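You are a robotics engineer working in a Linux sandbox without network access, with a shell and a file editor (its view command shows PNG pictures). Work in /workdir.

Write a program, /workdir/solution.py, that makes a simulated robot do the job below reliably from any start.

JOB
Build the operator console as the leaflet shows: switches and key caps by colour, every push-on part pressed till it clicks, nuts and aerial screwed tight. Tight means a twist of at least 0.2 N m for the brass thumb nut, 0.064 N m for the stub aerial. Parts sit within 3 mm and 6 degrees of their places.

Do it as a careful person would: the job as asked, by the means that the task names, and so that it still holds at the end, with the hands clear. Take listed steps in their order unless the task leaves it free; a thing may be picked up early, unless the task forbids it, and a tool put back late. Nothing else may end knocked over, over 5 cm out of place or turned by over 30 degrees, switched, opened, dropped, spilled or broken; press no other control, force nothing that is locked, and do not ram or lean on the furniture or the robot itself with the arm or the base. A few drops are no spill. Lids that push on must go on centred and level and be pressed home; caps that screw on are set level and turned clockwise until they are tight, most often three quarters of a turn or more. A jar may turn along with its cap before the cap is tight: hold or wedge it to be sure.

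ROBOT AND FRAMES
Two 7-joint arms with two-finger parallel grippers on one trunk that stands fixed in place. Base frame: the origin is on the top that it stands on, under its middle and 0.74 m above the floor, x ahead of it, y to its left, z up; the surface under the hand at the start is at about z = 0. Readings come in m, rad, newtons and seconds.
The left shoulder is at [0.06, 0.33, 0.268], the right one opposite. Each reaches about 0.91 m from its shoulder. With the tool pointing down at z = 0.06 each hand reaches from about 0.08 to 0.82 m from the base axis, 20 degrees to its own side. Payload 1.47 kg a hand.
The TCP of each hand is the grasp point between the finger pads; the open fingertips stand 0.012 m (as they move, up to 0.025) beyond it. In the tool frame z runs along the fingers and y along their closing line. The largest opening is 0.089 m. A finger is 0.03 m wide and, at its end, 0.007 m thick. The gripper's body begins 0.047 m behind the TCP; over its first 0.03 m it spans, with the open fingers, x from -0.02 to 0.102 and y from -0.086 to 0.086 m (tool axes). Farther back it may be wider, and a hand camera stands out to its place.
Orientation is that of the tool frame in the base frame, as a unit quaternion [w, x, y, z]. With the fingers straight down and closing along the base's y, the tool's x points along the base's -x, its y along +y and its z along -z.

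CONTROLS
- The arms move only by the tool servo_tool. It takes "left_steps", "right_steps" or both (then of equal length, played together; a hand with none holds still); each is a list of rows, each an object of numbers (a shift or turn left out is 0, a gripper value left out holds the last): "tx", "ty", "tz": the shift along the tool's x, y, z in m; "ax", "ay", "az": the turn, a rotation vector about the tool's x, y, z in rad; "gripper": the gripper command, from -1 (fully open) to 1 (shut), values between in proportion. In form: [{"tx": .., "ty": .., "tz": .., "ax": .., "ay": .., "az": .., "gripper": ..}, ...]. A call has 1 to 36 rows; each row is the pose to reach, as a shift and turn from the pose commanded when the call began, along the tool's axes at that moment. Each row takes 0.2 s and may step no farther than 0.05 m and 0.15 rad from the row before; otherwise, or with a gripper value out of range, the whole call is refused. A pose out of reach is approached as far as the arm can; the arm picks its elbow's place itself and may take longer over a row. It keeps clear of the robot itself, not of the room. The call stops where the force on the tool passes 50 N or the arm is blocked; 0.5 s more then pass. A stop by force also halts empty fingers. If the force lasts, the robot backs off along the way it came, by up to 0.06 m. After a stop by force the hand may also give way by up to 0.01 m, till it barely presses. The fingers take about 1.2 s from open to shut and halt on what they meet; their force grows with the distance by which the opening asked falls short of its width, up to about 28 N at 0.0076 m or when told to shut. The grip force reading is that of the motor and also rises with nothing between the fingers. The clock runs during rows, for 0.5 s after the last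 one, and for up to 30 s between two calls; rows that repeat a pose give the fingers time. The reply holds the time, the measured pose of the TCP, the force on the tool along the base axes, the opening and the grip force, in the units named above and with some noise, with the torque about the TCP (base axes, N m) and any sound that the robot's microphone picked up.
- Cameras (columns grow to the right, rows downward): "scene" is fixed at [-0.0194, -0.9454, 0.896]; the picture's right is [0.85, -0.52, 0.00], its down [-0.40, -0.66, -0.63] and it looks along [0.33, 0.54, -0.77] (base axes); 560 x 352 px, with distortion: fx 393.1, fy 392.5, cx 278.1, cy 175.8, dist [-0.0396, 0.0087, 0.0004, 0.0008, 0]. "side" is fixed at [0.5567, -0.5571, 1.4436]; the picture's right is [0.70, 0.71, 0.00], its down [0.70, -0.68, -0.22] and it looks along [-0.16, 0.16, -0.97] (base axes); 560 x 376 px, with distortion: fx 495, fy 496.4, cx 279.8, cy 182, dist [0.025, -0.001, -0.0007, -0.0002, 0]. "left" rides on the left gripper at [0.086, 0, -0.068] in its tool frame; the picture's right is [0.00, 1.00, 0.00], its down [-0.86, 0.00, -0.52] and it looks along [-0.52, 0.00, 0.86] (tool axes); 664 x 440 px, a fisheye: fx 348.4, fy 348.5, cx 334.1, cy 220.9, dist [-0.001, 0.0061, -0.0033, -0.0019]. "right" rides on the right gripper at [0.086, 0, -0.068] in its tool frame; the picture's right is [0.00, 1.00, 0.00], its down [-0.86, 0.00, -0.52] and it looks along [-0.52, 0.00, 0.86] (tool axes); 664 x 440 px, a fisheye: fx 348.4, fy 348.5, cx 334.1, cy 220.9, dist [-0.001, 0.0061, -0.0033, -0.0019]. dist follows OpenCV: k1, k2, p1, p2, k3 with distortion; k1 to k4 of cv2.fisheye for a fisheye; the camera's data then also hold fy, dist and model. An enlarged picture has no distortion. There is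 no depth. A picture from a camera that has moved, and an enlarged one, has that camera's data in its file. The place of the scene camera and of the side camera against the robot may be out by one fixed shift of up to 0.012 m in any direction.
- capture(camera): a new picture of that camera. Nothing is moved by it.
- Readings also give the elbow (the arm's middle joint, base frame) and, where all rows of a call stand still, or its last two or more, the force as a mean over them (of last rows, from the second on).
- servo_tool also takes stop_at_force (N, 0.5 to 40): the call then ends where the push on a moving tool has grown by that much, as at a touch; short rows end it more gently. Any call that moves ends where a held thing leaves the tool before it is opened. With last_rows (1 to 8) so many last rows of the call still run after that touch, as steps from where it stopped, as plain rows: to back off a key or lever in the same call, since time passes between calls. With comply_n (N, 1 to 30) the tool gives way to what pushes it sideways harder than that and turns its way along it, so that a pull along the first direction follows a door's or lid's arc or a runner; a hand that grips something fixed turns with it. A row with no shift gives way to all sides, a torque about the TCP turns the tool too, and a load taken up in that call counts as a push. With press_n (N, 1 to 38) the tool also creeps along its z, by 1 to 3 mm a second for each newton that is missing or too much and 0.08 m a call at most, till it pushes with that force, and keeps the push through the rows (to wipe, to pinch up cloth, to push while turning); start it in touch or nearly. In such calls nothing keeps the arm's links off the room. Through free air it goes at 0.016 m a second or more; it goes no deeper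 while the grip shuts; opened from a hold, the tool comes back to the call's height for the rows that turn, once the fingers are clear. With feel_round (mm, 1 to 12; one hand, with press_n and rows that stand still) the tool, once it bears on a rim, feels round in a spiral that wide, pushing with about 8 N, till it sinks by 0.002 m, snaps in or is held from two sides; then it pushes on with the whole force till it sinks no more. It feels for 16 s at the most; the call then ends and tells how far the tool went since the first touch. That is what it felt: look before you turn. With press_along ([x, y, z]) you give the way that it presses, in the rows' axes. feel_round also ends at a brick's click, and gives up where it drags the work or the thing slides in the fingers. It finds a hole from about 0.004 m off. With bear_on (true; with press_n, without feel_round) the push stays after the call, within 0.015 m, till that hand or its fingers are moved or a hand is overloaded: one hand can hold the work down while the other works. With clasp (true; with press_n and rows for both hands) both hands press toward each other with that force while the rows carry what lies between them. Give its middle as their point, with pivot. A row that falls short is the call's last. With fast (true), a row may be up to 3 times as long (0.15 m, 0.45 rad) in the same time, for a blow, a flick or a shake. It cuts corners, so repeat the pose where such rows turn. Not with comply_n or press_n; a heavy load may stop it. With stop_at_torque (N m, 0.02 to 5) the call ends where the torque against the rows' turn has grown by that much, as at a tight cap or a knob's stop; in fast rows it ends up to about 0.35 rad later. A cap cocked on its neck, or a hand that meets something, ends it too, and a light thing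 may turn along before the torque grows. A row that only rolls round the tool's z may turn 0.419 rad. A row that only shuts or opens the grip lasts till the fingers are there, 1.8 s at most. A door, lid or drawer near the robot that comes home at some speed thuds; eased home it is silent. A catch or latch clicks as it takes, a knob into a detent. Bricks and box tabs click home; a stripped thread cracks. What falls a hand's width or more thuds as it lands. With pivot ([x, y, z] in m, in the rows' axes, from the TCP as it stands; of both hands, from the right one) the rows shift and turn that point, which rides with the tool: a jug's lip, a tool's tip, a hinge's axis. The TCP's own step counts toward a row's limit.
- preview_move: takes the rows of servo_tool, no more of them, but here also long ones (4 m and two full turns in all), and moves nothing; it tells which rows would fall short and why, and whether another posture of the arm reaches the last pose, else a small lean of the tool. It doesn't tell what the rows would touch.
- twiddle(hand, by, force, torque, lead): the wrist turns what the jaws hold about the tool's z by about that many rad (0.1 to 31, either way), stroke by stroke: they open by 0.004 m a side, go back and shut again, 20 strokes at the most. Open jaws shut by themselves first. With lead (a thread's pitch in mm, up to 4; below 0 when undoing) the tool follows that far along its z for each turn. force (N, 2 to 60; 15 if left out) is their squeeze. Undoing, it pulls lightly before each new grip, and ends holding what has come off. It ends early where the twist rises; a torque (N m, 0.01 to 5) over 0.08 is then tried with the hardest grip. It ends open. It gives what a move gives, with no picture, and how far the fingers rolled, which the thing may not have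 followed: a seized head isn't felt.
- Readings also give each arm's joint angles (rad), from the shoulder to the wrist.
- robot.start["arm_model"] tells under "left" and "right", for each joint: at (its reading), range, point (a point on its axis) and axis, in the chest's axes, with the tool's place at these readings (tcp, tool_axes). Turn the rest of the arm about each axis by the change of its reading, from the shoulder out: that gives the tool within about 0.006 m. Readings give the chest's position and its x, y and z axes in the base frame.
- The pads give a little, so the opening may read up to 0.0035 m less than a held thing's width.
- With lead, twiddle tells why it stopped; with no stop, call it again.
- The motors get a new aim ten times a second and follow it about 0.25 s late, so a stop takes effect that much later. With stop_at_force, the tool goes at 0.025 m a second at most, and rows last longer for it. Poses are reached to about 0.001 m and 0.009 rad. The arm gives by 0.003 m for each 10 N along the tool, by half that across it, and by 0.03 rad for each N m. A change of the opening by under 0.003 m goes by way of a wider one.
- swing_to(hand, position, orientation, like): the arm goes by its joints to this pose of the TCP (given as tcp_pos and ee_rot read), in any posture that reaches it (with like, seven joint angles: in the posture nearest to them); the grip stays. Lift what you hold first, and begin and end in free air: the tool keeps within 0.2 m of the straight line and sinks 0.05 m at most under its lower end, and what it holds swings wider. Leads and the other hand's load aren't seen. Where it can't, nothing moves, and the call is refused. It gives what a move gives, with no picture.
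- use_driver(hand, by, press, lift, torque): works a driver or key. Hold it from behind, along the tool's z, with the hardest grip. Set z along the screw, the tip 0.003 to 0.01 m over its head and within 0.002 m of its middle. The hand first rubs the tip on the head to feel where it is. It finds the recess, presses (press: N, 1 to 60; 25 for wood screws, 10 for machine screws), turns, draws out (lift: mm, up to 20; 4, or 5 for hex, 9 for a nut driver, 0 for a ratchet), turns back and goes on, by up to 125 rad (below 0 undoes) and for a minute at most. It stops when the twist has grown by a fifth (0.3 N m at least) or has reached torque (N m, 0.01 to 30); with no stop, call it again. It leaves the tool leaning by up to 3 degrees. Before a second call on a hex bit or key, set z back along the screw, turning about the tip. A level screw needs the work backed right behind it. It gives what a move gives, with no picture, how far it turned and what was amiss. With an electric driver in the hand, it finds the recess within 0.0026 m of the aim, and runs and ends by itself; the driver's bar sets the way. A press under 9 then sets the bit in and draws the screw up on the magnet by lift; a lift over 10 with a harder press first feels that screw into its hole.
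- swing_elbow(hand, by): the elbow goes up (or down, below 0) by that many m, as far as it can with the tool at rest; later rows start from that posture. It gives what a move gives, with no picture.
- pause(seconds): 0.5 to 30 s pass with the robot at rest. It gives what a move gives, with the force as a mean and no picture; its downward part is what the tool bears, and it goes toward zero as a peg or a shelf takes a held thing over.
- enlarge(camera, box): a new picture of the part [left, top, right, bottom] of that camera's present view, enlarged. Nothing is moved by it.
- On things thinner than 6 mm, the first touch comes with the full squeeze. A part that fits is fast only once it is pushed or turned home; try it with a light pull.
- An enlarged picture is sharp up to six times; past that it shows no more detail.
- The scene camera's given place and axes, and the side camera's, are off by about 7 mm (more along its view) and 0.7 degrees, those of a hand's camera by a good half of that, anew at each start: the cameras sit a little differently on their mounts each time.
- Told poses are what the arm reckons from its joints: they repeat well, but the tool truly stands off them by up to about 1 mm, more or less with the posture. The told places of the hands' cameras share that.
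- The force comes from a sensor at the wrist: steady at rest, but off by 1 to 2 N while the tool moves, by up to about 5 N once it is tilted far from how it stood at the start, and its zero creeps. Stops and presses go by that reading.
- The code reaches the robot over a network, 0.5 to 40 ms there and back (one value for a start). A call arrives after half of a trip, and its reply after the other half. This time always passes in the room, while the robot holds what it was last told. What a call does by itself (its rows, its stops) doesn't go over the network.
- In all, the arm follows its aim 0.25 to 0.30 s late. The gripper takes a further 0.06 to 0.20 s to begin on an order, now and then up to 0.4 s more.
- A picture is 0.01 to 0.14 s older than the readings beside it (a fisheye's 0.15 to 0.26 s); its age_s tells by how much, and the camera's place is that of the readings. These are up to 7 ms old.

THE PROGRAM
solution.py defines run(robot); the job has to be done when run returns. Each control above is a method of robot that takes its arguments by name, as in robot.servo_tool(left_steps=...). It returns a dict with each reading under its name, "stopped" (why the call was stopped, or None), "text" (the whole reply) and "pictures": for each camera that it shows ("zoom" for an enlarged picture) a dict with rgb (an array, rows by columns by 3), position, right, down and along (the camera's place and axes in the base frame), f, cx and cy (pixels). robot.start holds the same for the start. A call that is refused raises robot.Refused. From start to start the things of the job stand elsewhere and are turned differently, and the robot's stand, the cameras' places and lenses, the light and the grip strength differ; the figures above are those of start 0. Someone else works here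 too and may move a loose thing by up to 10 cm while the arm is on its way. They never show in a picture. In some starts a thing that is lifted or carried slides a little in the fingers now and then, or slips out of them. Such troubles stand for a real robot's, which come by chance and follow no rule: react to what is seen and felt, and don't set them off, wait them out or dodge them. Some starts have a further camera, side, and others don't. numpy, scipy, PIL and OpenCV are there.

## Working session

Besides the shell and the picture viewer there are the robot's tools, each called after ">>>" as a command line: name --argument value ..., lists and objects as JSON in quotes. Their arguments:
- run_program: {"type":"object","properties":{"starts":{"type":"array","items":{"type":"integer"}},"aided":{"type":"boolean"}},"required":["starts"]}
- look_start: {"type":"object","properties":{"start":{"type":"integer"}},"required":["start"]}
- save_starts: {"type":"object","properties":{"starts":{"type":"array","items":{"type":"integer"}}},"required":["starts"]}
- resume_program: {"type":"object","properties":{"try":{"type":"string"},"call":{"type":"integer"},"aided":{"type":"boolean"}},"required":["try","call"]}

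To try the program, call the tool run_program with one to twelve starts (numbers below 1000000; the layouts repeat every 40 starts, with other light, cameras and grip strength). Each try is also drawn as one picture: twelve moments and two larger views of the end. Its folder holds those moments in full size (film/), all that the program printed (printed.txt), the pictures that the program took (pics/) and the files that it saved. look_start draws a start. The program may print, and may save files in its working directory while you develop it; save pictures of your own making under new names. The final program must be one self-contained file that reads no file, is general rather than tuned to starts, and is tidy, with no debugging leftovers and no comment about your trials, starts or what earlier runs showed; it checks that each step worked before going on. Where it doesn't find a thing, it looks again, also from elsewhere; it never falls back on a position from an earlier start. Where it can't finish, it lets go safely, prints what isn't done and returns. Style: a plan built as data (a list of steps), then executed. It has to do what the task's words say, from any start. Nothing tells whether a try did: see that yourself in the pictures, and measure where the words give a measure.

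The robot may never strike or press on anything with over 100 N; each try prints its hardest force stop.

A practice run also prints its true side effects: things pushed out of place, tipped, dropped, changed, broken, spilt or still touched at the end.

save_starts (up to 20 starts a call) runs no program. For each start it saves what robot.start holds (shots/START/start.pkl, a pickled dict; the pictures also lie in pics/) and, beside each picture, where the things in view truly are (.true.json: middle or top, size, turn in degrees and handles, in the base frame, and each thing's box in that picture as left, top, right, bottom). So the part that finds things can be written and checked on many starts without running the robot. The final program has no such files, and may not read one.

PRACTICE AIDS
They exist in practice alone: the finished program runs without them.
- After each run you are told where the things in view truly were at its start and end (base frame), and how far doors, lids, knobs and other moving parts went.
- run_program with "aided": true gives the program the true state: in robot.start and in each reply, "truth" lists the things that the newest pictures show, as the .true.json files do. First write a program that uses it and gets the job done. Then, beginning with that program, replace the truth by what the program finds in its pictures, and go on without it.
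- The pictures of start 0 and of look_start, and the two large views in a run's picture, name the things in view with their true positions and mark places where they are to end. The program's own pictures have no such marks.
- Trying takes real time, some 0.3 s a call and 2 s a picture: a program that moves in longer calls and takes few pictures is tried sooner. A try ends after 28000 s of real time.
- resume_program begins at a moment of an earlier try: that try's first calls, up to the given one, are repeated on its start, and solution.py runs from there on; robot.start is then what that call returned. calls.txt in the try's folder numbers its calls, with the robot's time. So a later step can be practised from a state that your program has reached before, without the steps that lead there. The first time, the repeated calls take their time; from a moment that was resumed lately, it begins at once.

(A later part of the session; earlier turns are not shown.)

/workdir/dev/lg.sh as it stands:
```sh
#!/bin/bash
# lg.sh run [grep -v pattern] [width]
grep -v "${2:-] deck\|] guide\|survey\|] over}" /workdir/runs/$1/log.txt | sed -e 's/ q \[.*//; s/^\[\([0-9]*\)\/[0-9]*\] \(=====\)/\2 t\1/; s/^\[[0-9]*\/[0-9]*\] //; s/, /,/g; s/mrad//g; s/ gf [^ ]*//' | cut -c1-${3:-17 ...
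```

```bash
cd /workdir; head -3 runs/044_start282/calls.txt; awk '{c=$4; sub(/servo_tool/,"S",c); sub(/preview_move/,"p",c); sub(/enlarge/,"E",c); sub(/pause/,"",c); sub(/swing_elbow/,"el",c); sub(/swing_to/,"SW",c); if($1>=95 && c!="") printf "%s:%d%s ", $1,$2,c}' runs/044_start282/calls.txt; echo; echo; awk '{c=$4; sub(/servo_tool/,"S",c); sub(/preview_move/,"p",c); sub(/enlarge/,"E",c); sub(/pause/,"",c); sub(/swing_elbow/,"el",c); sub(/swing_to/,"SW",c); if($1>=430 && c!="") printf "%s:%d%s ", $1,$2,c}' runs/044_start291/calls.txt; echo; tail -1 runs/045_start282/log.txt runs/045_start291/log.txt; dev/lg.sh 045_start282 | head -4 | cut -c1-2500
```

```text
1 0.0 s capture
2 0.1 s capture
3 1.2 s servo_tool
95:110p 96:113S 97:114S 98:117S 99:117S 100:117p 101:120S 102:121S 103:124S 104:126el 106:127E 107:127p 108:130S 110:131E 111:131p 112:133S 114:134E 115:134p 116:137S 118:138E 119:143p 120:147S 121:150S 123:151E 124:151p 125:154S 126:155S 127:158SW 128:159S 129:159p 130:163S 132:164E 133:188S 134:188p 135:190S 137:191E 138:193S 139:196S 140:197S 142:198E 143:200S 144:200p 145:202S 146:203S 147:204S 148:205S 149:205p 150:207S 151:208el 152:210S 154:211E 155:223p 156:225S 158:226E 159:237p 160:241S 161:241p 162:244S 163:248S 164:249S 165:250el 167:251E 168:264p 169:266S 170:268el 172:269E 173:280p 174:285S 175:285S 176:288SW 177:290S 178:290p 179:294S 181:295E 182:307S 183:307p 184:309S 185:310S 187:311E 188:313S 189:314S 190:315S 191:315S 192:316S 193:319S 194:320S 195:322S 196:323S 197:323p 198:326S 200:327E 201:328p 202:330S 203:331el 204:332S 206:333E 207:346p 208:347S 210:348E 211:360p 212:363S 214:364E 215:376p 216:379S 218:380E 219:391p 220:394S 222:395E 223:409S 224:409p 225:411S 227:412E 228:413S 229:414S 230:415S 231:416S 232:419S 233:420S 235:421E 236:423S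 237:423p 238:425S 239:426S 241:427E 242:429S 243:429S 244:431S 245:432S 246:433S 247:433p 248:434S 249:437S 250:439S 251:441S 252:442S 253:444S 254:444p 255:447S 256:450S 257:453SW 258:454S 259:454p 260:457S 261:460S 262:461S 263:462el 265:463E 266:466S 267:467S 268:468S 269:469S 270:470S 271:472S 272:474S 274:475E 275:476S 276:476p 277:478S 278:479S 280:480E 281:481S 282:482S 283:483S 284:484S 285:485S 286:485p 287:487S 288:487S 289:490S 290:493S 291:494S 292:495S 293:496p 294:497S 296:498E 297:500S 298:501S 299:502S 300:505S 301:506S 303:507E 304:509S 305:509p 306:510S 307:511S 309:512E 310:513S 311:514S 312:516S 313:517S 314:518S 315:518p 316:519S 317:522S 318:524S 319:526S 320:527S 321:527p 322:529S 324:530E 325:533S 326:534S 327:535S 328:536S 329:538S 330:540S 332:541E 333:543S 334:544S 335:545S 336:545p 337:548S 338:551S 339:551p 340:556S 341:557S 342:558el 343:560S 345:561E 346:574S 347:574p 348:576S 349:577S 351:578E 352:580S 353:583S 354:584S 356:585E 357:587S 358:587p 359:590S 360:591S 362:592E 363:594S 364:594S 365:596S 366:596S 367:596p 368:597S 369:599S 370:599p 371:601S 372:602el 373:605S 374:606S 375:607S 376:607p 377:610S 378:614S 

431:549E 432:550S 433:551S 434:551p 435:555S 436:556el 438:557E 439:558S 440:559S 441:560S 442:561S 443:564S 444:566S 446:567E 447:568S 448:568p 449:571S 450:573S 451:574S 452:574p 453:576S 454:578S 456:579E 457:593p 458:595S 460:596E 461:610p 462:612S 464:614E 465:625p 466:625p 467:625p 468:625p 469:625p 470:625p 471:626p 472:626p 473:626p 474:626p 475:626p 476:626p 477:626p 478:626p 479:626p 480:626p 481:630S 482:632el 484:633E 485:647S 486:647p 487:651S 488:652el 490:653E 491:654p 492:656S 493:657S 495:658E 496:673S 497:673p 498:675S 500:676E 501:680S 502:681S 503:682S 504:683S 505:685S 506:691S 507:693S 508:694S 509:694p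 510:697S 511:698S 513:699E 514:716S 515:716p 516:720S 517:720S 518:723SW 519:725S 520:725p 521:729S 522:732S 523:733S 525:734E 526:737S 527:738S 528:739S 529:740S 530:742S 531:745S 532:747S 533:747p 534:751S 535:752S 536:755S 537:756S 538:756p 539:759S 540:760S 541:763S 542:764S 544:765E 545:768S 546:769S 547:770S 548:772S 549:775S 550:775p 551:778S 552:779S 553:782S 554:783S 555:783p 556:787S 557:790S 558:791S 560:792E 561:795S 562:796S 563:797S 564:798S 565:800S 566:802S 567:802p 568:806S 569:806S 570:810S 571:811S 572:811p 573:815S 574:817el 575:818S 577:819E 578:837S 579:837p 580:842S 581:843el 583:844E 584:847S 585:849S 586:852S 587:852p 588:856S 589:856S 590:856p 591:860S 592:864S 594:865E 595:868S 596:869S 597:872S 598:873S 599:873p 600:877S 601:878S 602:881S 603:882S 604:882p 605:886S 606:888el 607:890S 609:891E 610:907S 611:907p 612:909S 613:910el 615:911E 616:915S 617:917S 618:920S 619:920p 620:923S 621:926S 622:928el 624:929E 625:932S 626:933S 627:934S 628:935S 629:937S 630:939S 631:939p 632:943S 633:945S 635:946E 636:961p 637:965S 638:967el 639:970SW 640:971S 641:971p 642:975S 643:979S 644:980S 646:981E 647:984S 648:985S 649:986S 650:987S 651:988S 652:989S 653:991S 654:994S 655:996S 656:996p 657:1000S 658:1000S 659:1004S 660:1005S 661:1005p 662:1008S 663:1009el 665:1011E 666:1014S 667:1015S 668:1016S 669:1017S 670:1017S 671:1020S 672:1021S 673:1021p 674:1025S 675:1026S 676:1026p 677:1027S 678:1028S 
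| elbow right [-1.6,0.3] [-1.4,0.1] [0.2,0.3,-0.6]  | elbow right [-0.7,-0.5] [-0.6,-0.3] [0.4,-0.1,0.0]  | elbow left [-1.6,0.3] [-1.4,0.1] [0.4,-0.1,0.1]  | mount left [-0.2,1.7,-1.1]mm [13,3,-2] shell(0.334,-0.016,-90;0.45) [0.334,-0.016,0.0] | elbow left [-0.9,-1.2] [-0.2,-1.9] [0.1,0.1,-0.3]  | swung left | elbow right [-1.1,1.2] [-0.4,0.6] [0.1,0.1,0.0]  | mount right [-2.4,-0.2,-1.2]mm [1,-7,-1] shell(0.336,-0.014,-90;0.45) [0.336,-0.014,0.0] | observe [0.655,-0.332] v20 | observe [0.658,0.268] v21 
===== t158 motor call 126 | measured motor(0.492,0.259,0;0.60) moved [-0.4,0.3] v22 | held 0.66 [0.187,-0.105,0.0] v23 | picked left w 0.0201 [0.49,0.26,0.1,2.75,0.0] | held 0.71 [0.006,-0.014,0.0] v24 | whole 0.89 [0.8,-1.7,-0.0]mm [0,0,-1] | held 0.75 [0.146,0.001,-0.0] v24 | touch -0.50 [-0.7,0.2] F [0,-1,-4] ['heard: snap'] | whole 0.88 [-0.1,-0.4,-0.0]mm [0,0,2] | after 0.92 [-0.1,-0.0,0.0]mm [0,0,0] v25 
===== t213 motor call 155 | measured motor(0.531,0.347,-0;0.60) moved [0.5,0.2] v26 | held 0.69 [0.559,-0.043,-0.0] v27 | picked left w 0.0201 [0.53,0.35,0.1,-3.14,0.0] | elbow left [0.4,0.7] [0.4,0.6] [-0.1,-0.1,0.0]  | held 0.73 [-2.456,-0.152,0.0] v28 | MISHAP the motor has slid in the fingers | elbow left [0.7,0.7] [0.6,0.2] [0.0,0.2,0.1]  | set down motor(0.480,-0.105,135;1.00) | measured motor(0.481,-0.106,-0;0.57) moved [0.5,-1.1] v29 | held 0.67 [0.637,-0.13,0.0] v30 | picked left w 0.0201 [0.48,-0.11,0.1,1.97,-0.0] | held 0.73 [0.004,-0.016,0.0] v31 | whole 0.83 [0.3,0.3,-0.0]mm [0,0,-2] | held 0.73 [0.025,-0.013,-0.0] v31 | touch 4.40 [0.1,0.4] F [-1,0,0] | press 4.00 [-0.2,-0.0] F [-3,3,5] | felt -0.80 [-1.0,0.2] F [-1,0,0] ['the left tool went since the first touch: [-0.0006,0.0003,-0.0048]','heard: snap','stopped in row 6 (left hand): it sank and bears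 agai | whole 0.77 [-0.1,-0.0,0.0]mm [0,0,0] | after 0.98 [-0.0,-0.0,0.0]mm [0,0,0] v32 
===== t275 battery call 207 | measured battery(0.466,0.429,6;0.77) moved [-0.3,0.3] v33 | held 0.86 [0.154,0.118,-2.027] v34 | picked left w 0.05 [0.47,0.43,0.09,-3.04,0.0] | held 0.87 [-0.005,0.028,-0.856] v35 | whole 0.81 [-0.4,0.1,0.0]mm [0,0,0] | held 0.87 [0.068,0.049,-0.878] v35 | touch -0.30 [-0.3,-0.3] F [0,0,0] | press -0.40 [0.2,-0.8] F [-2,0,5] | whole 0.73 [0.1,0.1,0.0]mm [0,0,0] | after 0.98 [-0.3,-0.3,-0.6]mm [0,0,0] v36 tail: option used in invalid context -- 1
```

```bash
cd /workdir; cat src/a_shapes.py | sed -n 1,330p
```

```text
"""Builds the operator console.

The hand cameras survey the bench, and every part is recognised and measured by matching a
simple solid model of it to the pictures. PLAN lists the leaflet's steps; each is carried out
by the hand that reaches best, and is checked by sight, touch and sound before the next one.
Lengths are in metres, except in the tables of shapes and steps, which are in millimetres.
"""
import re
from contextlib import suppress
from copy import copy
from dataclasses import dataclass
from itertools import compress, islice

import cv2
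import numpy as np
from numpy.linalg import inv, norm
from scipy.spatial.transform import Rotation

MM = 0.001
QUARTER = np.pi / 2


# ------------------------------------------------------------------------------ geometry

def wrap(angle):
    return (angle + np.pi) % (2 * np.pi) - np.pi


def nudge(step):
    """The transform of a shift and a rotation vector."""
    out = np.eye(4)
    out[:3, 3] = step[:3]
    out[:3, :3] = Rotation.from_rotvec(step[3:]).as_matrix()
    return out


def step_of(transform):
    return np.r_[transform[:3, 3], Rotation.from_matrix(transform[:3, :3]).as_rotvec()]


def pose(x, y, z=0.0, yaw=0.0):
    return nudge(np.array([x, y, z, 0, 0, yaw]))


def yaw_of(transform):
    return np.arctan2(transform[1, 0], transform[0, 0])


def apply(transform, points):
    return np.asarray(points) @ transform[:3, :3].T + transform[:3, 3]


class Solid:
    """An upright box (size is a pair) or cylinder (size is a diameter), given in mm.

    It may be bored through, taper to another size at its top, and lean along y.
    """

    def __init__(self, colour, heights, size, at=(0, 0), bore=None, top=None, lean=0):
        self.colour = colour
        self.round = np.ndim(size) == 0
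        self.low = np.array([*at, heights[0]]) * MM
        self.high = np.array([at[0], at[1] + lean, heights[1]]) * MM
        walls = [(size, size if top is None else top)] + ([] if bore is None else [(bore, bore)])
        self.walls = [np.array([np.ones(2) * end for end in wall]) * MM / 2 for wall in walls]
        self.faces = [self.planes(wall) for wall in self.walls]
        self.bounds = self.planes([self.walls[0].max(0)] * 2)
        self.frame, self.top = np.eye(4), self.high[2]

    def turned(self, frame):
        """A copy of the solid in another attitude."""
        other = copy(self)
        other.bounds, *other.faces = (
            (normals @ frame[:3, :3].T, offsets - normals @ inv(frame)[:3, 3])
            for normals, offsets in [self.bounds, *self.faces])
        other.frame = frame
        other.top = other.outline(np.zeros(3), MM)[0][:, 2].max()
        return other

    def planes(self, wall):
        sides = 20 if self.round else 4
        angle = np.arange(sides) * 2 * np.pi / sides
        out = np.c_[np.cos(angle), np.sin(angle)]
        low, high = (out @ end[:2] + (half[0] if self.round else np.abs(out) @ half)
                     for end, half in zip((self.low, self.high), wall))
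        slope = (low - high) / (self.high[2] - self.low[2])
        normals = np.vstack([[0, 0, 1], [0, 0, -1], np.c_[out, slope]])
        offsets = np.r_[self.high[2], -self.low[2], low + slope * self.low[2]]
        length = norm(normals, axis=1)
        return normals / length[:, None], offsets / length

    def depth(self, eye, rays):
        """How far along each ray the solid begins; infinite where the ray misses it."""
        spans = []
        for normals, offsets in self.faces:
            rate = normals @ rays.T + 1e-15
            cut = (offsets - normals @ eye)[:, None] / rate
            spans.append((np.where(rate < 0, cut, -np.inf).max(0),
                          np.where(rate > 0, cut, np.inf).min(0)))
        enter, leave = spans[0]
        for into, out in spans[1:]:
            enter = np.where((into <= enter + 1e-9) & (out > enter), out + 1e-9, enter)
        return np.where((enter < leave) & (enter > 0), enter, np.inf)

    def shades(self, points):
        """The colours of points on the solid, which are lighter where it faces up."""
        normals, offsets = self.faces[0]
        upward = (normals[:, 2:] * (normals @ points.T - offsets[:, None] > -1e-6)).max(0)
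        dim = 0.4 if self.colour in ('steel', 'brass') else 0.55
        return np.outer(dim + (1 - dim) * upward ** 3, COLOURS[self.colour])

    def distance(self, points):
        """At least how far each point is from the solid; below zero inside it."""
        bounds, outer, *bore = (normals @ points.T - offsets[:, None]
                                for normals, offsets in [self.bounds, *self.faces])
        return np.max([bounds.max(0), outer.max(0), *(-wall[2:].max(0) for wall in bore)], 0)

    def outline(self, eye, gap):
        """Points along the edges and silhouette lines, with the lines' directions."""
        points, directions, lines = [], [], []
        for low, high in self.walls:
            if self.round:
                count = int(np.clip(2 * np.pi * low[0] / gap, 16, 60))
                angle = np.arange(count) * 2 * np.pi / count
                out = np.c_[np.cos(angle), np.sin(angle), 0 * angle]
                points += [self.low + out * low[0], self.high + out * high[0]]
                directions += [np.cross([0, 0, 1], out)] * 2
                to_eye = apply(inv(self.frame), eye) - self.low
                radius = low[0] + (high[0] - low[0]) * to_eye[2] / (self.high[2] - self.low[2])
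                if norm(to_eye[:2]) > abs(radius):
                    spread = np.arccos(radius / norm(to_eye[:2]))
                    for turn in np.arctan2(to_eye[1], to_eye[0]) + np.array([spread, -spread]):
                        out = np.array([np.cos(turn), np.sin(turn), 0])
                        lines.append((self.low + out * low[0], self.high + out * high[0]))
            else:
                signs = np.array([[1, 1, 0], [-1, 1, 0], [-1, -1, 0], [1, -1, 0]])
                foot, head = self.low + signs * [*low, 0], self.high + signs * [*high, 0]
                for i in range(4):
                    lines += [(foot[i], foot[i - 1]), (head[i], head[i - 1]), (foot[i], head[i])]
        for start, end in lines:
            length = norm(end - start)
            count = int(min(length / gap, 40))
            if count > 1:
                points.append(np.linspace(start, end, count + 2)[1:-1])
                directions.append(np.tile((end - start) / length, (count, 1)))
        return apply(self.frame, np.vstack(points)), np.vstack(directions) @ self.frame[:3, :3].T


def cast(scene, eye, rays):
    """The depth and the colour that each ray meets in a scene, a list of (solids, pose)."""
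    nearest, colours = np.full(len(rays), np.inf), np.ones((len(rays), 3))
    for solids, place in scene:
        start, ways = apply(inv(place), eye), rays @ place[:3, :3]
        for solid in solids:
            depth = solid.depth(start, ways)
            hit = depth < nearest
            if hit.any():
                nearest[hit] = depth[hit]
                colours[hit] = solid.shades(start + ways[hit] * depth[hit, None])
    return nearest, colours


# ------------------------------------------------------------------------------ the kit

# Colours as multiples of the bench's grey.
COLOURS = dict(
    black=(.25, .23, .23), grey=(1, .96, .96), steel=(1.2, 1.12, 1.08), white=(1.85, 1.8, 1.7),
    cream=(1.55, 1.43, 1.3), pcb=(.38, .68, .44), lcd=(.8, .9, .7), shade=(.75, .75, .75),
    red=(1.4, .25, .2), blue=(.25, .58, 1.25), yellow=(1.7, 1.25, .12), green=(.22, .9, .44),
    orange=(1.7, .69, .2), brass=(1.22, .78, .14), felt=(1.5, 1.55, .15))
KEYS = dict(red=64, blue=34, yellow=4, green=-26)


def mark(colour, height, size, at=(0, 0)):
    return Solid(colour, (height - .01, height + .02), size, at)


def chamfered(colour, heights, size, at=(0, 0), chamfer=1):
    low, high = heights
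    return [Solid(colour, (low, high - chamfer), size, at),
            Solid(colour, (high - chamfer, high), size, at, top=size - 2 * chamfer)]


@dataclass
class Kind:
    solids: list
    turns: int = 0          # yaws in which it looks the same; 0 if it is round
    widths: tuple = ()      # between jaws that close along its y and, if they may, its x
    tips: float = 0         # height of the fingertips over its foot
    hold: tuple = (0, 0)    # where the jaws take it
    large: bool = False
    tipped: str = ''        # what a toppled part becomes when it is tipped over towards its x
    lightness: float = 1    # how much that counts, beside hue, when the part has fallen and is sought

    def __post_init__(self):
        self.widths, self.tips = np.array(self.widths, ndmin=1) * MM, self.tips * MM
        self.hold = np.array([*self.hold, 0]) * MM
        self.points = np.vstack([solid.outline(np.zeros(3), MM)[0] for solid in self.solids])
        self.size = np.ptp(self.points, axis=0)

    def toppled(self, quarters, tipped):
        """The kind as it lies when it has fallen backwards by so many quarter turns."""
        frame = nudge(np.array([0, 0, 0, 0, -quarters * QUARTER, 0]))
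        points = apply(frame, self.points)
        size = np.ptp(points, axis=0)
        frame[:3, 3] = -points.min(0) - size * [0.5, 0.5, 0]
        return Kind([solid.turned(frame) for solid in self.solids], self.turns if quarters == 2 else 1,
                    size[1::-1] / MM, size[2] / MM / 2 - 3, tipped=tipped)


KINDS = {
    'shell': Kind([
        Solid('black', (3, 30.7), (259.8, 159.8), bore=(252.3, 152.3)),
        Solid('grey', (3, 8.6), (252.3, 152.3)),
        Solid('black', (8.6, 12.8), (56.5, 38.5), (0, 47), bore=(51.7, 33.7)),
        Solid('black', (3, 22), (20.8, 20.8), (60, 94)),
        *chamfered('brass', (22, 28.3), 5.8, (60, 94)),
        *(Solid('black', (8.6, 13.9), 27.1, (x, 47), bore=20.6) for x in (-68, 68)),
        *(Solid('grey', (8.6, 30.7), 14.1, (x, 30)) for x in (-112, 112)),
        *(solid for x in (-112, 112) for solid in chamfered('grey', (30.7, 42.7), 8.4, (x, 30))),
        *(solid for x in (-89, 89) for solid in chamfered('grey', (8.6, 21), 6, (x, -56)))],
        1, large=True),
    'board': Kind([
        Solid('pcb', (0, 3), (199.7, 79.6)),
        Solid('steel', (3, 16.3), (31.9, 19.8), (0, 19)),
        Solid('black', (3, 6.6), (34.1, 34.1), (-72, 4), bore=(29.2, 29.2)),
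        Solid('cream', (3, 6.6), (25.2, 25.2), (68, 24), bore=(20.4, 20.4)),
        *(Solid(colour, (3, 6.6), (21.1, 21.1), (x, -18), bore=(16.3, 16.3))
          for colour, x in KEYS.items())], 1, (20, 32), 6, (0, 19), True),
    'plate': Kind([
        Solid('cream', (0, 3), (260, 160)),
        Solid('black', (3, 17.4), (56.6, 27.2), (0, 6)),
        mark('lcd', 17.4, (48.2, 18.2), (0, 6)),
        mark('shade', 3, 22.1, (-72, -22)),
        mark('shade', 3, 14.1, (68, -2)),
        *(mark('shade', 3, 10.1, (x, 30)) for x in (-112, 112)),
        *(mark('shade', 3, 13.1, (x, -44)) for x in KEYS.values())], 1, (28, 57), 6, (0, 6), True),
    'leaflet': Kind([Solid('white', (0, 258), (422, 194), top=(422, 44), lean=75)], 1, large=True),
    'ball': Kind([Solid('shade', (0, 25), 70, top=92), Solid('felt', (25, 58), 66, top=56),
                  Solid('felt', (58, 74), 56, top=20)], large=True),
    'clutter': Kind([Solid('shade', (0, 40), 36)]),
    'motor': Kind([*chamfered('steel', (0, 18.6), 19.8, chamfer=0.85), Solid('brass', (18.6, 21.1), 12)],
                  0, 20, 7, lightness=0.3),
    'battery': Kind([Solid('blue', (0, 19.3), (31.2, 49.6)), mark('white', 19.3, (22.2, 40.1))],
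                    2, (50, 32), 6.5),
    'encoder': Kind([Solid('cream', (0, 15.5), (19, 19)), *chamfered('steel', (15.5, 32.9), 6)],
                    4, (19, 19), 6),
    'joystick': Kind([Solid('black', (0, 15.6), (27.7, 27.7)), Solid('steel', (15.6, 16.9), 22.2, top=7.9),
                      *chamfered('steel', (16.9, 35.7), 7.9)], 4, (28, 28), 6),
    'nut': Kind([Solid('brass', (0, 5), 18), Solid('brass', (5, 16.1), 25), mark('black', 16.1, 8.7)],
                0, 25.6, 5),
    'knob': Kind(chamfered('orange', (0, 16.3), 28, chamfer=0.85), 0, 28, 4),
    'grip': Kind([Solid('black', (0, 14), 17.8), Solid('black', (14, 16.3), 17.8, top=25),
                  Solid('black', (16.3, 30.8), 25), Solid('black', (30.8, 35.1), 25, top=21.1)], 0, 25, 16),
    'aerial': Kind([Solid('black', (0, 17), 18.5), Solid('black', (17, 45), 15.8, top=14.2),
                    Solid('black', (45, 49.4), 14.2, top=11)], 0, 18, 18),
    **{f'{colour} switch': Kind([Solid(colour, (0, 15.4), (14.9, 14.9)), *chamfered('white', (15.4, 30.8), 6)],
                                4, (15, 15), 6) for colour in KEYS},
    **{f'{colour} cap': Kind([Solid(colour, (0, 10.8), 20), Solid(colour, (10.8, 13), 20, top=18.2)],
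                             0, 20, 3) for colour in KEYS},
}
SMALL_PARTS = [name for name, kind in KINDS.items() if kind.tips and not kind.large]
KINDS.update({f'lying {name}': KINDS[name].toppled(1, name) for name in SMALL_PARTS})
KINDS.update({f'upturned {name}': KINDS[name].toppled(2, f'lying {name}') for name in SMALL_PARTS
              if 2 * KINDS[name].solids[-1].walls[0][1, 0] > 0.3 * KINDS[name].size[2]})


def attitudes(part):
    """The names of the ways in which the part can come to rest."""
    return [name for name in (part, f'lying {part}', f'upturned {part}') if name in KINDS]


@dataclass(eq=False)
class Thing:
    name: str
    place: np.ndarray
    score: float = 1.0
    stray: bool = False     # it has fallen or was tipped, so it may be any way up

    @property
    def kind(self):
        return KINDS[self.name]

    @property
    def part(self):
        """Its name, whichever way up it is."""
        return self.name.split(maxsplit=1)[1] if self.kind.tipped else self.name

    @property
    def body(self):
        return self.kind.solids, self.place

    @property
    def middle(self):
        return self.place[:3, 3]
```

```bash
cd /workdir; cat src/b_vision.py; cat tmp/e258.py
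```

```text
# ------------------------------------------------------------------------------ vision

def level(shift, turn):
    """How far the pose of a thing that stands level may be off: x, y, z and three turns."""
    return [shift, shift, 1e-5, 1e-5, 1e-5, turn]


ON_BENCH = level(0.01, 0.15)
ASKEW = [0.01, 0.01, 0.02, 0.15, 0.15, 0.15]


def fingertip_reach(opening):
    """How far the fingertips stand beyond the TCP; the fingers swing on 55 mm links."""
    return np.sqrt(0.055 ** 2 - ((opening - 0.018) / 2) ** 2) - 0.030


def finger_solids(opening):
    """The fingers and their links, as far as they hide things from the hand's camera."""
    tip, half = fingertip_reach(opening) / MM, opening / MM / 2
    return [Solid('black', (tip - back, tip - front), size, (0, side * (half + size[1] / 2 + lean)), lean=-side * lean)
            for front, back, size, lean in ((0, 14, (31, 7.5), 0), (14, 45, (31, 16), 0), (40, 80, (12, 23), 22))
            for side in (1, -1)]


class View:
    """An enlarged picture of a hand camera, with the camera's place corrected by its mount."""

    def __init__(self, picture, tool, opening, lens):
        self.image = cv2.GaussianBlur(picture['rgb'].astype(np.float32), (0, 0), 0.8)
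        self.focal, self.centre = picture['f'], np.array([picture['cx'], picture['cy']])
        self.lens, self.tool = lens, tool
        self.fingers = finger_solids(opening), tool
        self.lightness = 1      # how much that counts beside hue

    @property
    def camera(self):
        return self.tool @ self.lens.mount

    @property
    def eye(self):
        return self.camera[:3, 3]

    def detached(self):
        """A copy whose mount can be corrected for this picture alone."""
        other = copy(self)
        other.lens = copy(self.lens)
        return other

    def seeking(self, part):
        """A copy that stresses what the part shows by, wherever it has fallen."""
        other = copy(self)
        other.lightness = KINDS[part].lightness
        return other

    def pixels(self, points):
        local = apply(inv(self.camera), points)
        return local[..., :2] / np.maximum(local[..., 2:], 1e-3) * self.focal + self.centre

    def rays(self, pixels):
        return np.c_[(pixels - self.centre) / self.focal, np.ones(len(pixels))] @ self.camera[:3, :3].T

    def colours(self, pixels):
        pixels = pixels.astype(np.float32)
        return cv2.remap(self.image, pixels[..., 0], pixels[..., 1], cv2.INTER_LINEAR,
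                         borderMode=cv2.BORDER_REPLICATE) / self.lens.grey

    def frames(self, pixels, border=5):
        return ((pixels > border) & (pixels < np.array(self.image.shape[1::-1]) - border)).all(1)

    def sees(self, points, screens=(), border=5):
        """Which of the points lie in the picture, hidden by neither fingers nor screens."""
        inside = self.frames(self.pixels(points), border)
        inside[inside] = cast([self.fingers, *screens], self.eye, points[inside] - self.eye)[0] > 1
        return inside


class Lens:
    """What is known of a hand camera: its place on the tool and how it sees the bench's grey."""
    TILT = np.radians(31.15)
    NOMINAL = np.array([[0, -np.cos(TILT), -np.sin(TILT), 0.0866], [1, 0, 0, 0],
                        [0, -np.sin(TILT), np.cos(TILT), -0.0684], [0, 0, 0, 1]])
    PLAY = [0.005] * 3 + [0.008] * 3        # how far the true mount may be off the nominal one

    def __init__(self):
        self.mount, self.play = self.NOMINAL, self.PLAY
        self.grey = np.full(3, 100.0)


def features(colours):
    """Lightness and two hue channels; a change of light mostly just shifts the first."""
    red, green, blue = np.moveaxis(np.asarray(colours), -1, 0)
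    total = red + green + blue + 0.4
    return np.stack([np.log(total), 3 * (red - green) / total, 3 * (green - blue) / total],
                    -1).astype(np.float32)


def grid(middle, half, pitch, height=0.0):
    """A level square of points about a middle."""
    offsets = np.arange(-round(half / pitch), round(half / pitch) + 1) * pitch
    x, y = np.meshgrid(middle[0] + offsets, middle[1] + offsets, indexing='ij')
    return np.stack([x, y, 0 * x + height], -1)


def render(scene, eye, points, rim):
    """The features that a scene shows on a grid of points, and a mask that ends a rim past it."""
    rays, pitch = points.reshape(-1, 3) - eye, norm(points[0, 1] - points[0, 0])
    depth, colours = cast(scene, eye, rays)
    heights = np.maximum(eye[2] + rays[:, 2] * depth, 0).reshape(points.shape[:2])
    sunk = np.maximum(cv2.GaussianBlur(heights, (0, 0), 0.005 / pitch) - heights, 0)
    shadow = 1 - 0.45 * np.tanh(sunk / 0.004)
    picture = cv2.GaussianBlur(colours.reshape(points.shape) * shadow[..., None], (0, 0), 0.7)
    away = cv2.distanceTransform((heights == 0).astype(np.uint8), cv2.DIST_L2, 3) * pitch
    return features(picture), (away <= rim).astype(np.float32)


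def likeness(seen, pattern, mask, lightness):
    """How well the pattern agrees with what is seen, for each shift: 1 is perfect."""
    def gather(image, kernel):
        return cv2.matchTemplate(image, kernel, cv2.TM_CCORR)

    seen, pattern = (image * np.float32([lightness, 1, 1]) for image in (seen, pattern))
    count, weight = mask.sum(), mask[..., None]
    pattern = (pattern - (pattern * weight).sum((0, 1)) / count) * weight
    spread = gather((seen ** 2).sum(-1), mask)
    spread -= sum(gather(channel, mask) ** 2 for channel in cv2.split(seen)) / count
    return 2 * gather(seen, pattern) / (spread + (pattern ** 2).sum())


def resemblance(view, spot, name, slack=0.0):
    """The pose near a spot in which a small part best explains the picture."""
    kind, pitch, height = KINDS[name], 0.00125, spot[2] + 0.015
    half = kind.widths.max() / 2
    slack = round(max(slack, half + 0.005) / pitch)
    points = grid(spot, half + 0.02, pitch, height)
    wider = grid(spot, (len(points) // 2 + slack) * pitch, pitch, height)
    seen, best = features(view.colours(view.pixels(wider))), Thing(name, pose(*spot), 0)
    for yaw in np.arange(0, 2 * np.pi / kind.turns - 0.01, np.pi / 10) if kind.turns else [0]:
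        scores = likeness(seen, *render([(kind.solids, pose(*spot, yaw))], view.eye, points, 0.007), view.lightness)
        if scores.max() > best.score:
            shift = (np.array(np.unravel_index(scores.argmax(), scores.shape)) - slack) * pitch
            best = Thing(name, pose(*shift) @ pose(*spot, yaw), float(scores.max()))
        if scores.max() < 0.25 and kind.turns > 1:
            break
    return best


def recognise(view, spot, screens, names=SMALL_PARTS):
    """The small part whose colours and edges agree best with the picture near a spot."""
    found = sorted((resemblance(view, spot, name) for name in names), key=lambda t: -t.score)
    for rank, thing in enumerate(found):
        agreed = 0
        if rank < 3 and thing.score > max(0.27, found[0].score - 0.2):
            thing.place, agreed = align([view], [thing.body], ON_BENCH, 0.003, 0.0015, screens)
        thing.score *= agreed * (0.9 if thing.kind.tipped else 1)
    return max(found, key=lambda thing: thing.score)


def novelty(view, thing, scene):
    """How much of what the scene leaves unexplained in the picture is explained by the thing."""
    points = grid(thing.middle, 0.045, 0.00125, thing.middle[2] + 0.015)
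    seen, mask = features(view.colours(view.pixels(points))), render([thing.body], view.eye, points, 0.007)[1]
    without, along = (max(likeness(seen, render(bodies, view.eye, points, 0)[0], mask, view.lightness).item(), 0)
                      for bodies in ([view.fingers, *scene], [view.fingers, *scene, thing.body]))
    return (along - without) / (1 - without)


def striking_spots(view, middle, half):
    """Places just over the bench that are more coloured, lighter or far darker than their surroundings."""
    points = grid(middle, half, 0.002, 0.015)
    colours = view.colours(view.pixels(points))
    around = cv2.medianBlur(np.clip(colours * 100, 0, 255).astype(np.uint8), 45) / 100
    change = features(colours) - features(around)
    vivid = norm(change[..., 1:], axis=-1) + 1.5 * np.maximum(change[..., 0], 0)
    dark = 2 * np.maximum(-change[..., 0] - 0.55, 0)
    contrast = cv2.GaussianBlur(np.minimum(vivid + dark, 1), (0, 0), 3)
    return points[(contrast > 0.12) & (contrast == cv2.dilate(contrast, np.ones((13, 13))))]


def mosaic(views, middle, half, pitch, height):
    """The bench from straight above, each place taken from the view that was nearest over it."""
    points = grid(middle, half, pitch, height)
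    colours, nearest = np.ones(points.shape, np.float32), np.full(points.shape[:2], np.inf)
    for view in views:
        away = norm(points - view.eye, axis=-1)
        use = view.sees(points.reshape(-1, 3)).reshape(away.shape) & (away < nearest)
        colours[use], nearest[use] = view.colours(view.pixels(points))[use], away[use]
    return points, cv2.GaussianBlur(features(colours), (0, 0), 1.0)


def guesses(name, points, seen, yaws, allowed, lightness):
    """The likeliest distinct poses of a large thing in a mosaic."""
    pitch = norm(points[0, 1] - points[0, 0])
    half = norm(KINDS[name].solids[0].walls[0][0]) + 0.025
    cells = grid((0, 0), half, pitch / 2)
    pattern, mask = render([(KINDS[name].solids, np.eye(4))], np.array([0, 0, 9.0]), cells, 0.02)
    radius, found = len(mask) // 4, []
    pattern = cv2.GaussianBlur(pattern, (0, 0), 2.5)
    seen = np.pad(seen, [(radius, radius)] * 2 + [(0, 0)], mode='edge')
    for yaw in yaws:
        turn = cv2.getRotationMatrix2D((len(mask) // 2,) * 2, np.degrees(yaw), 0.5)
        turn[:, 2] += radius - len(mask) // 2
        turned = (cv2.warpAffine(image, turn, (2 * radius + 1,) * 2) for image in (pattern, mask))
        scores = likeness(seen, *turned, lightness) * allowed
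        spot = points.reshape(-1, 3)[scores.argmax()]
        found.append(Thing(name, pose(*spot, yaw), float(scores.max())))
    distinct = []
    for thing in sorted(found, key=lambda thing: -thing.score):
        steps = [step_of(inv(other.place) @ thing.place) for other in distinct]
        if all(norm(step[:2]) > 0.04 or abs(step[5]) > 0.4 for step in steps):
            distinct.append(thing)
    return distinct[:4]


def leaflet_pose(views, guess):
    """The pose near the guess in which the leaflet's face has paper inside its outline and none outside."""
    up = np.array([0, 0.503, 0.864])
    rim = [([x, -0.097, 0], up) for x in np.linspace(-0.2, 0.2, 12)]
    rim += [([side * 0.211, -0.097, 0] + up * height, np.array([-side, 0, 0]))
            for side in (1, -1) for height in np.linspace(0.015, 0.15, 6)]
    probes = np.array([[point + side * depth * inward for point, inward in rim for depth in (0.003, 0.009, 0.027)]
                       for side in (1, -1)])
    papers = [cv2.morphologyEx(np.clip((view.image / view.lens.grey).mean(-1), 1.1, 1.6), cv2.MORPH_CLOSE,
                               np.ones((21, 21))) for view in views]
    for pitch, across in ((0.016, 0.016), (0.004, 0.012), (0.0015, 0.002)):
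        places = np.array([guess @ pose(x * across, y * pitch, 0, turn * 3 * pitch)
                           for x in range(-9, 10) for y in range(-6, 7) for turn in range(-4, 5)])
        points = np.einsum('pij,skj->spki', places[:, :3, :3], probes) + places[:, None, :3, 3]
        scores = np.zeros(len(places))
        for view, paper in zip(views, papers):
            pixels = view.pixels(points).reshape(-1, 2)
            shown = view.frames(pixels).reshape(points.shape[:3]).all(0)
            columns, rows = np.clip(pixels, 0, np.array(paper.shape[::-1]) - 1).astype(int).T
            scores += (np.subtract(*paper[rows, columns].reshape(points.shape[:3])) * shown).mean(1)
        guess = places[scores.argmax()]
    return guess


def expected_edges(view, bodies, others, gap):
    """Visible edge points of the bodies, with their pixels, normals and steps in colour."""
    points, directions = [], []
    for solids, place in bodies:
        for solid in solids:
            local, ways = solid.outline(apply(inv(place), view.eye), gap)
            points.append(apply(place, local))
            directions.append(ways @ place[:3, :3].T)
    points, directions = np.vstack(points), np.vstack(directions)
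    pixels, depth = view.pixels(points), apply(inv(view.camera), points)[:, 2]
    along = (view.pixels(points + 1e-4 * directions) - pixels) * (depth / view.focal / 1e-4)[:, None]
    keep = view.frames(pixels) & (norm(along, axis=1) > 0.25)
    points, pixels, depth, along = points[keep], pixels[keep], depth[keep], along[keep]
    normals = along[:, ::-1] * [-1, 1] / norm(along, axis=1)[:, None]
    aside = normals * (0.00025 * view.focal / depth)[:, None]
    sides = np.vstack([pixels - aside, pixels + aside])
    met, colours = cast([*bodies, *others, view.fingers], view.eye, view.rays(sides))
    colours[np.isinf(met)] = 0.75
    steps = np.subtract(*np.split(stress_hue(colours), 2)[::-1])
    keep = (np.abs(np.minimum(*np.split(met, 2)) - depth) < 0.004) & (norm(steps, axis=1) > 0.17)
    return points[keep], pixels[keep], normals[keep], steps[keep]


def stress_hue(colours):
    return colours - 0.6 * colours.mean(-1, keepdims=True)


def find_edges(view, pixels, normals, steps, reach):
    """How far along its normal each edge truly lies (in pixels), and whether it was seen."""
    offsets = np.arange(-np.ceil(reach) - 2, np.ceil(reach) + 3)
    lines = pixels[:, None] + offsets[:, None] * normals[:, None]
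    along = normals[:, None, ::-1] * [1.5, -1.5]
    profile = stress_hue(sum(view.colours(lines + side * along) for side in (-1, 0, 1)) / 3)
    slope = np.einsum('nkc,nc->nk', profile[:, 2:] - profile[:, :-2], steps)
    slope /= 2 * (steps ** 2).sum(1)[:, None]
    before, middle, after = slope[:, :-2], slope[:, 1:-1], slope[:, 2:]
    peaks = middle * (middle >= before) * (middle > after) * (middle > 0.04)
    best = (peaks * np.exp(-0.5 * (offsets[2:-2] / reach) ** 2)).argmax(1)
    at = np.arange(len(best)), best
    between = (before - after)[at] / np.minimum(2 * (before + after - 2 * middle)[at], -1e-9)
    return offsets[2:-2][best] + np.clip(between, -0.5, 0.5), peaks[at] > 0


def align(views, bodies, spread, reach, gap, others=(), mount_spread=None):
    """Fits the bodies, as one rigid whole, to the edges in the views.

    The spreads tell how far the first body's pose (and the camera's mount, which is then
    corrected too) may be off. Returns its pose and the share of edges that agree.
    """
    anchor, agreed = bodies[0][1], 0.0
    bodies = [(solids, inv(anchor) @ place) for solids, place in bodies]
    prior = np.r_[spread, np.full(6, 1e-7) if mount_spread is None else mount_spread] ** -2.0
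    total = np.zeros(12)
    for span in np.geomspace(reach, 0.0006, 5):
        placed, rows = [(solids, anchor @ place) for solids, place in bodies], []
        for view in views:
            points, pixels, normals, steps = expected_edges(view, placed, others, gap)
            if len(points) == 0:
                continue
            seen = apply(inv(view.camera), points)
            scale = view.focal / seen[:, 2]
            window = max(1.5, span * np.median(scale))
            offsets, found = find_edges(view, pixels, normals, steps, window)
            pull = np.c_[normals, -(normals * seen[:, :2]).sum(1) / seen[:, 2]] * scale[:, None]
            drag = pull @ view.camera[:3, :3].T @ anchor[:3, :3]
            rows.append(np.c_[drag, np.cross(apply(inv(anchor), points), drag), -pull,
                              -np.cross(seen, pull), offsets, found, 0 * offsets + window,
                              min(1, 100 / len(points)) / (1 + (0.0002 * scale) ** 2)])
        if not rows:
            return anchor, 0.0
        rates, (offsets, found, window, trust) = np.vstack(rows)[:, :12], np.vstack(rows)[:, 12:].T
        change = np.zeros(12)
        for narrowing in np.arange(1.5, 6):
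            error = (offsets - rates @ change) / np.maximum(0.6, window / narrowing)
            weights = trust * found / (1 + error ** 2) ** 2
            change = np.linalg.solve(rates.T @ (rates * weights[:, None]) + np.diag(prior),
                                     rates.T @ (weights * offsets) - prior * total)
        total += change
        anchor = anchor @ nudge(change[:6])
        if mount_spread is not None:
            views[0].lens.mount = views[0].lens.mount @ nudge(change[6:])
        agreed = np.mean(found * (np.abs(offsets - rates @ change) < np.maximum(1.5, 0.8 * window)))
    return anchor, agreed


def exp(B, robot, k):
    _STATE['n']=1900-190
    B.bench.forget(B.bench.named('motor'))
    B.bench.things.append(Thing('lying motor', pose(.253,.024,.0086,.44), .34, True))
    B.carry_out(PLAN[1])
    B.withdraw()
```

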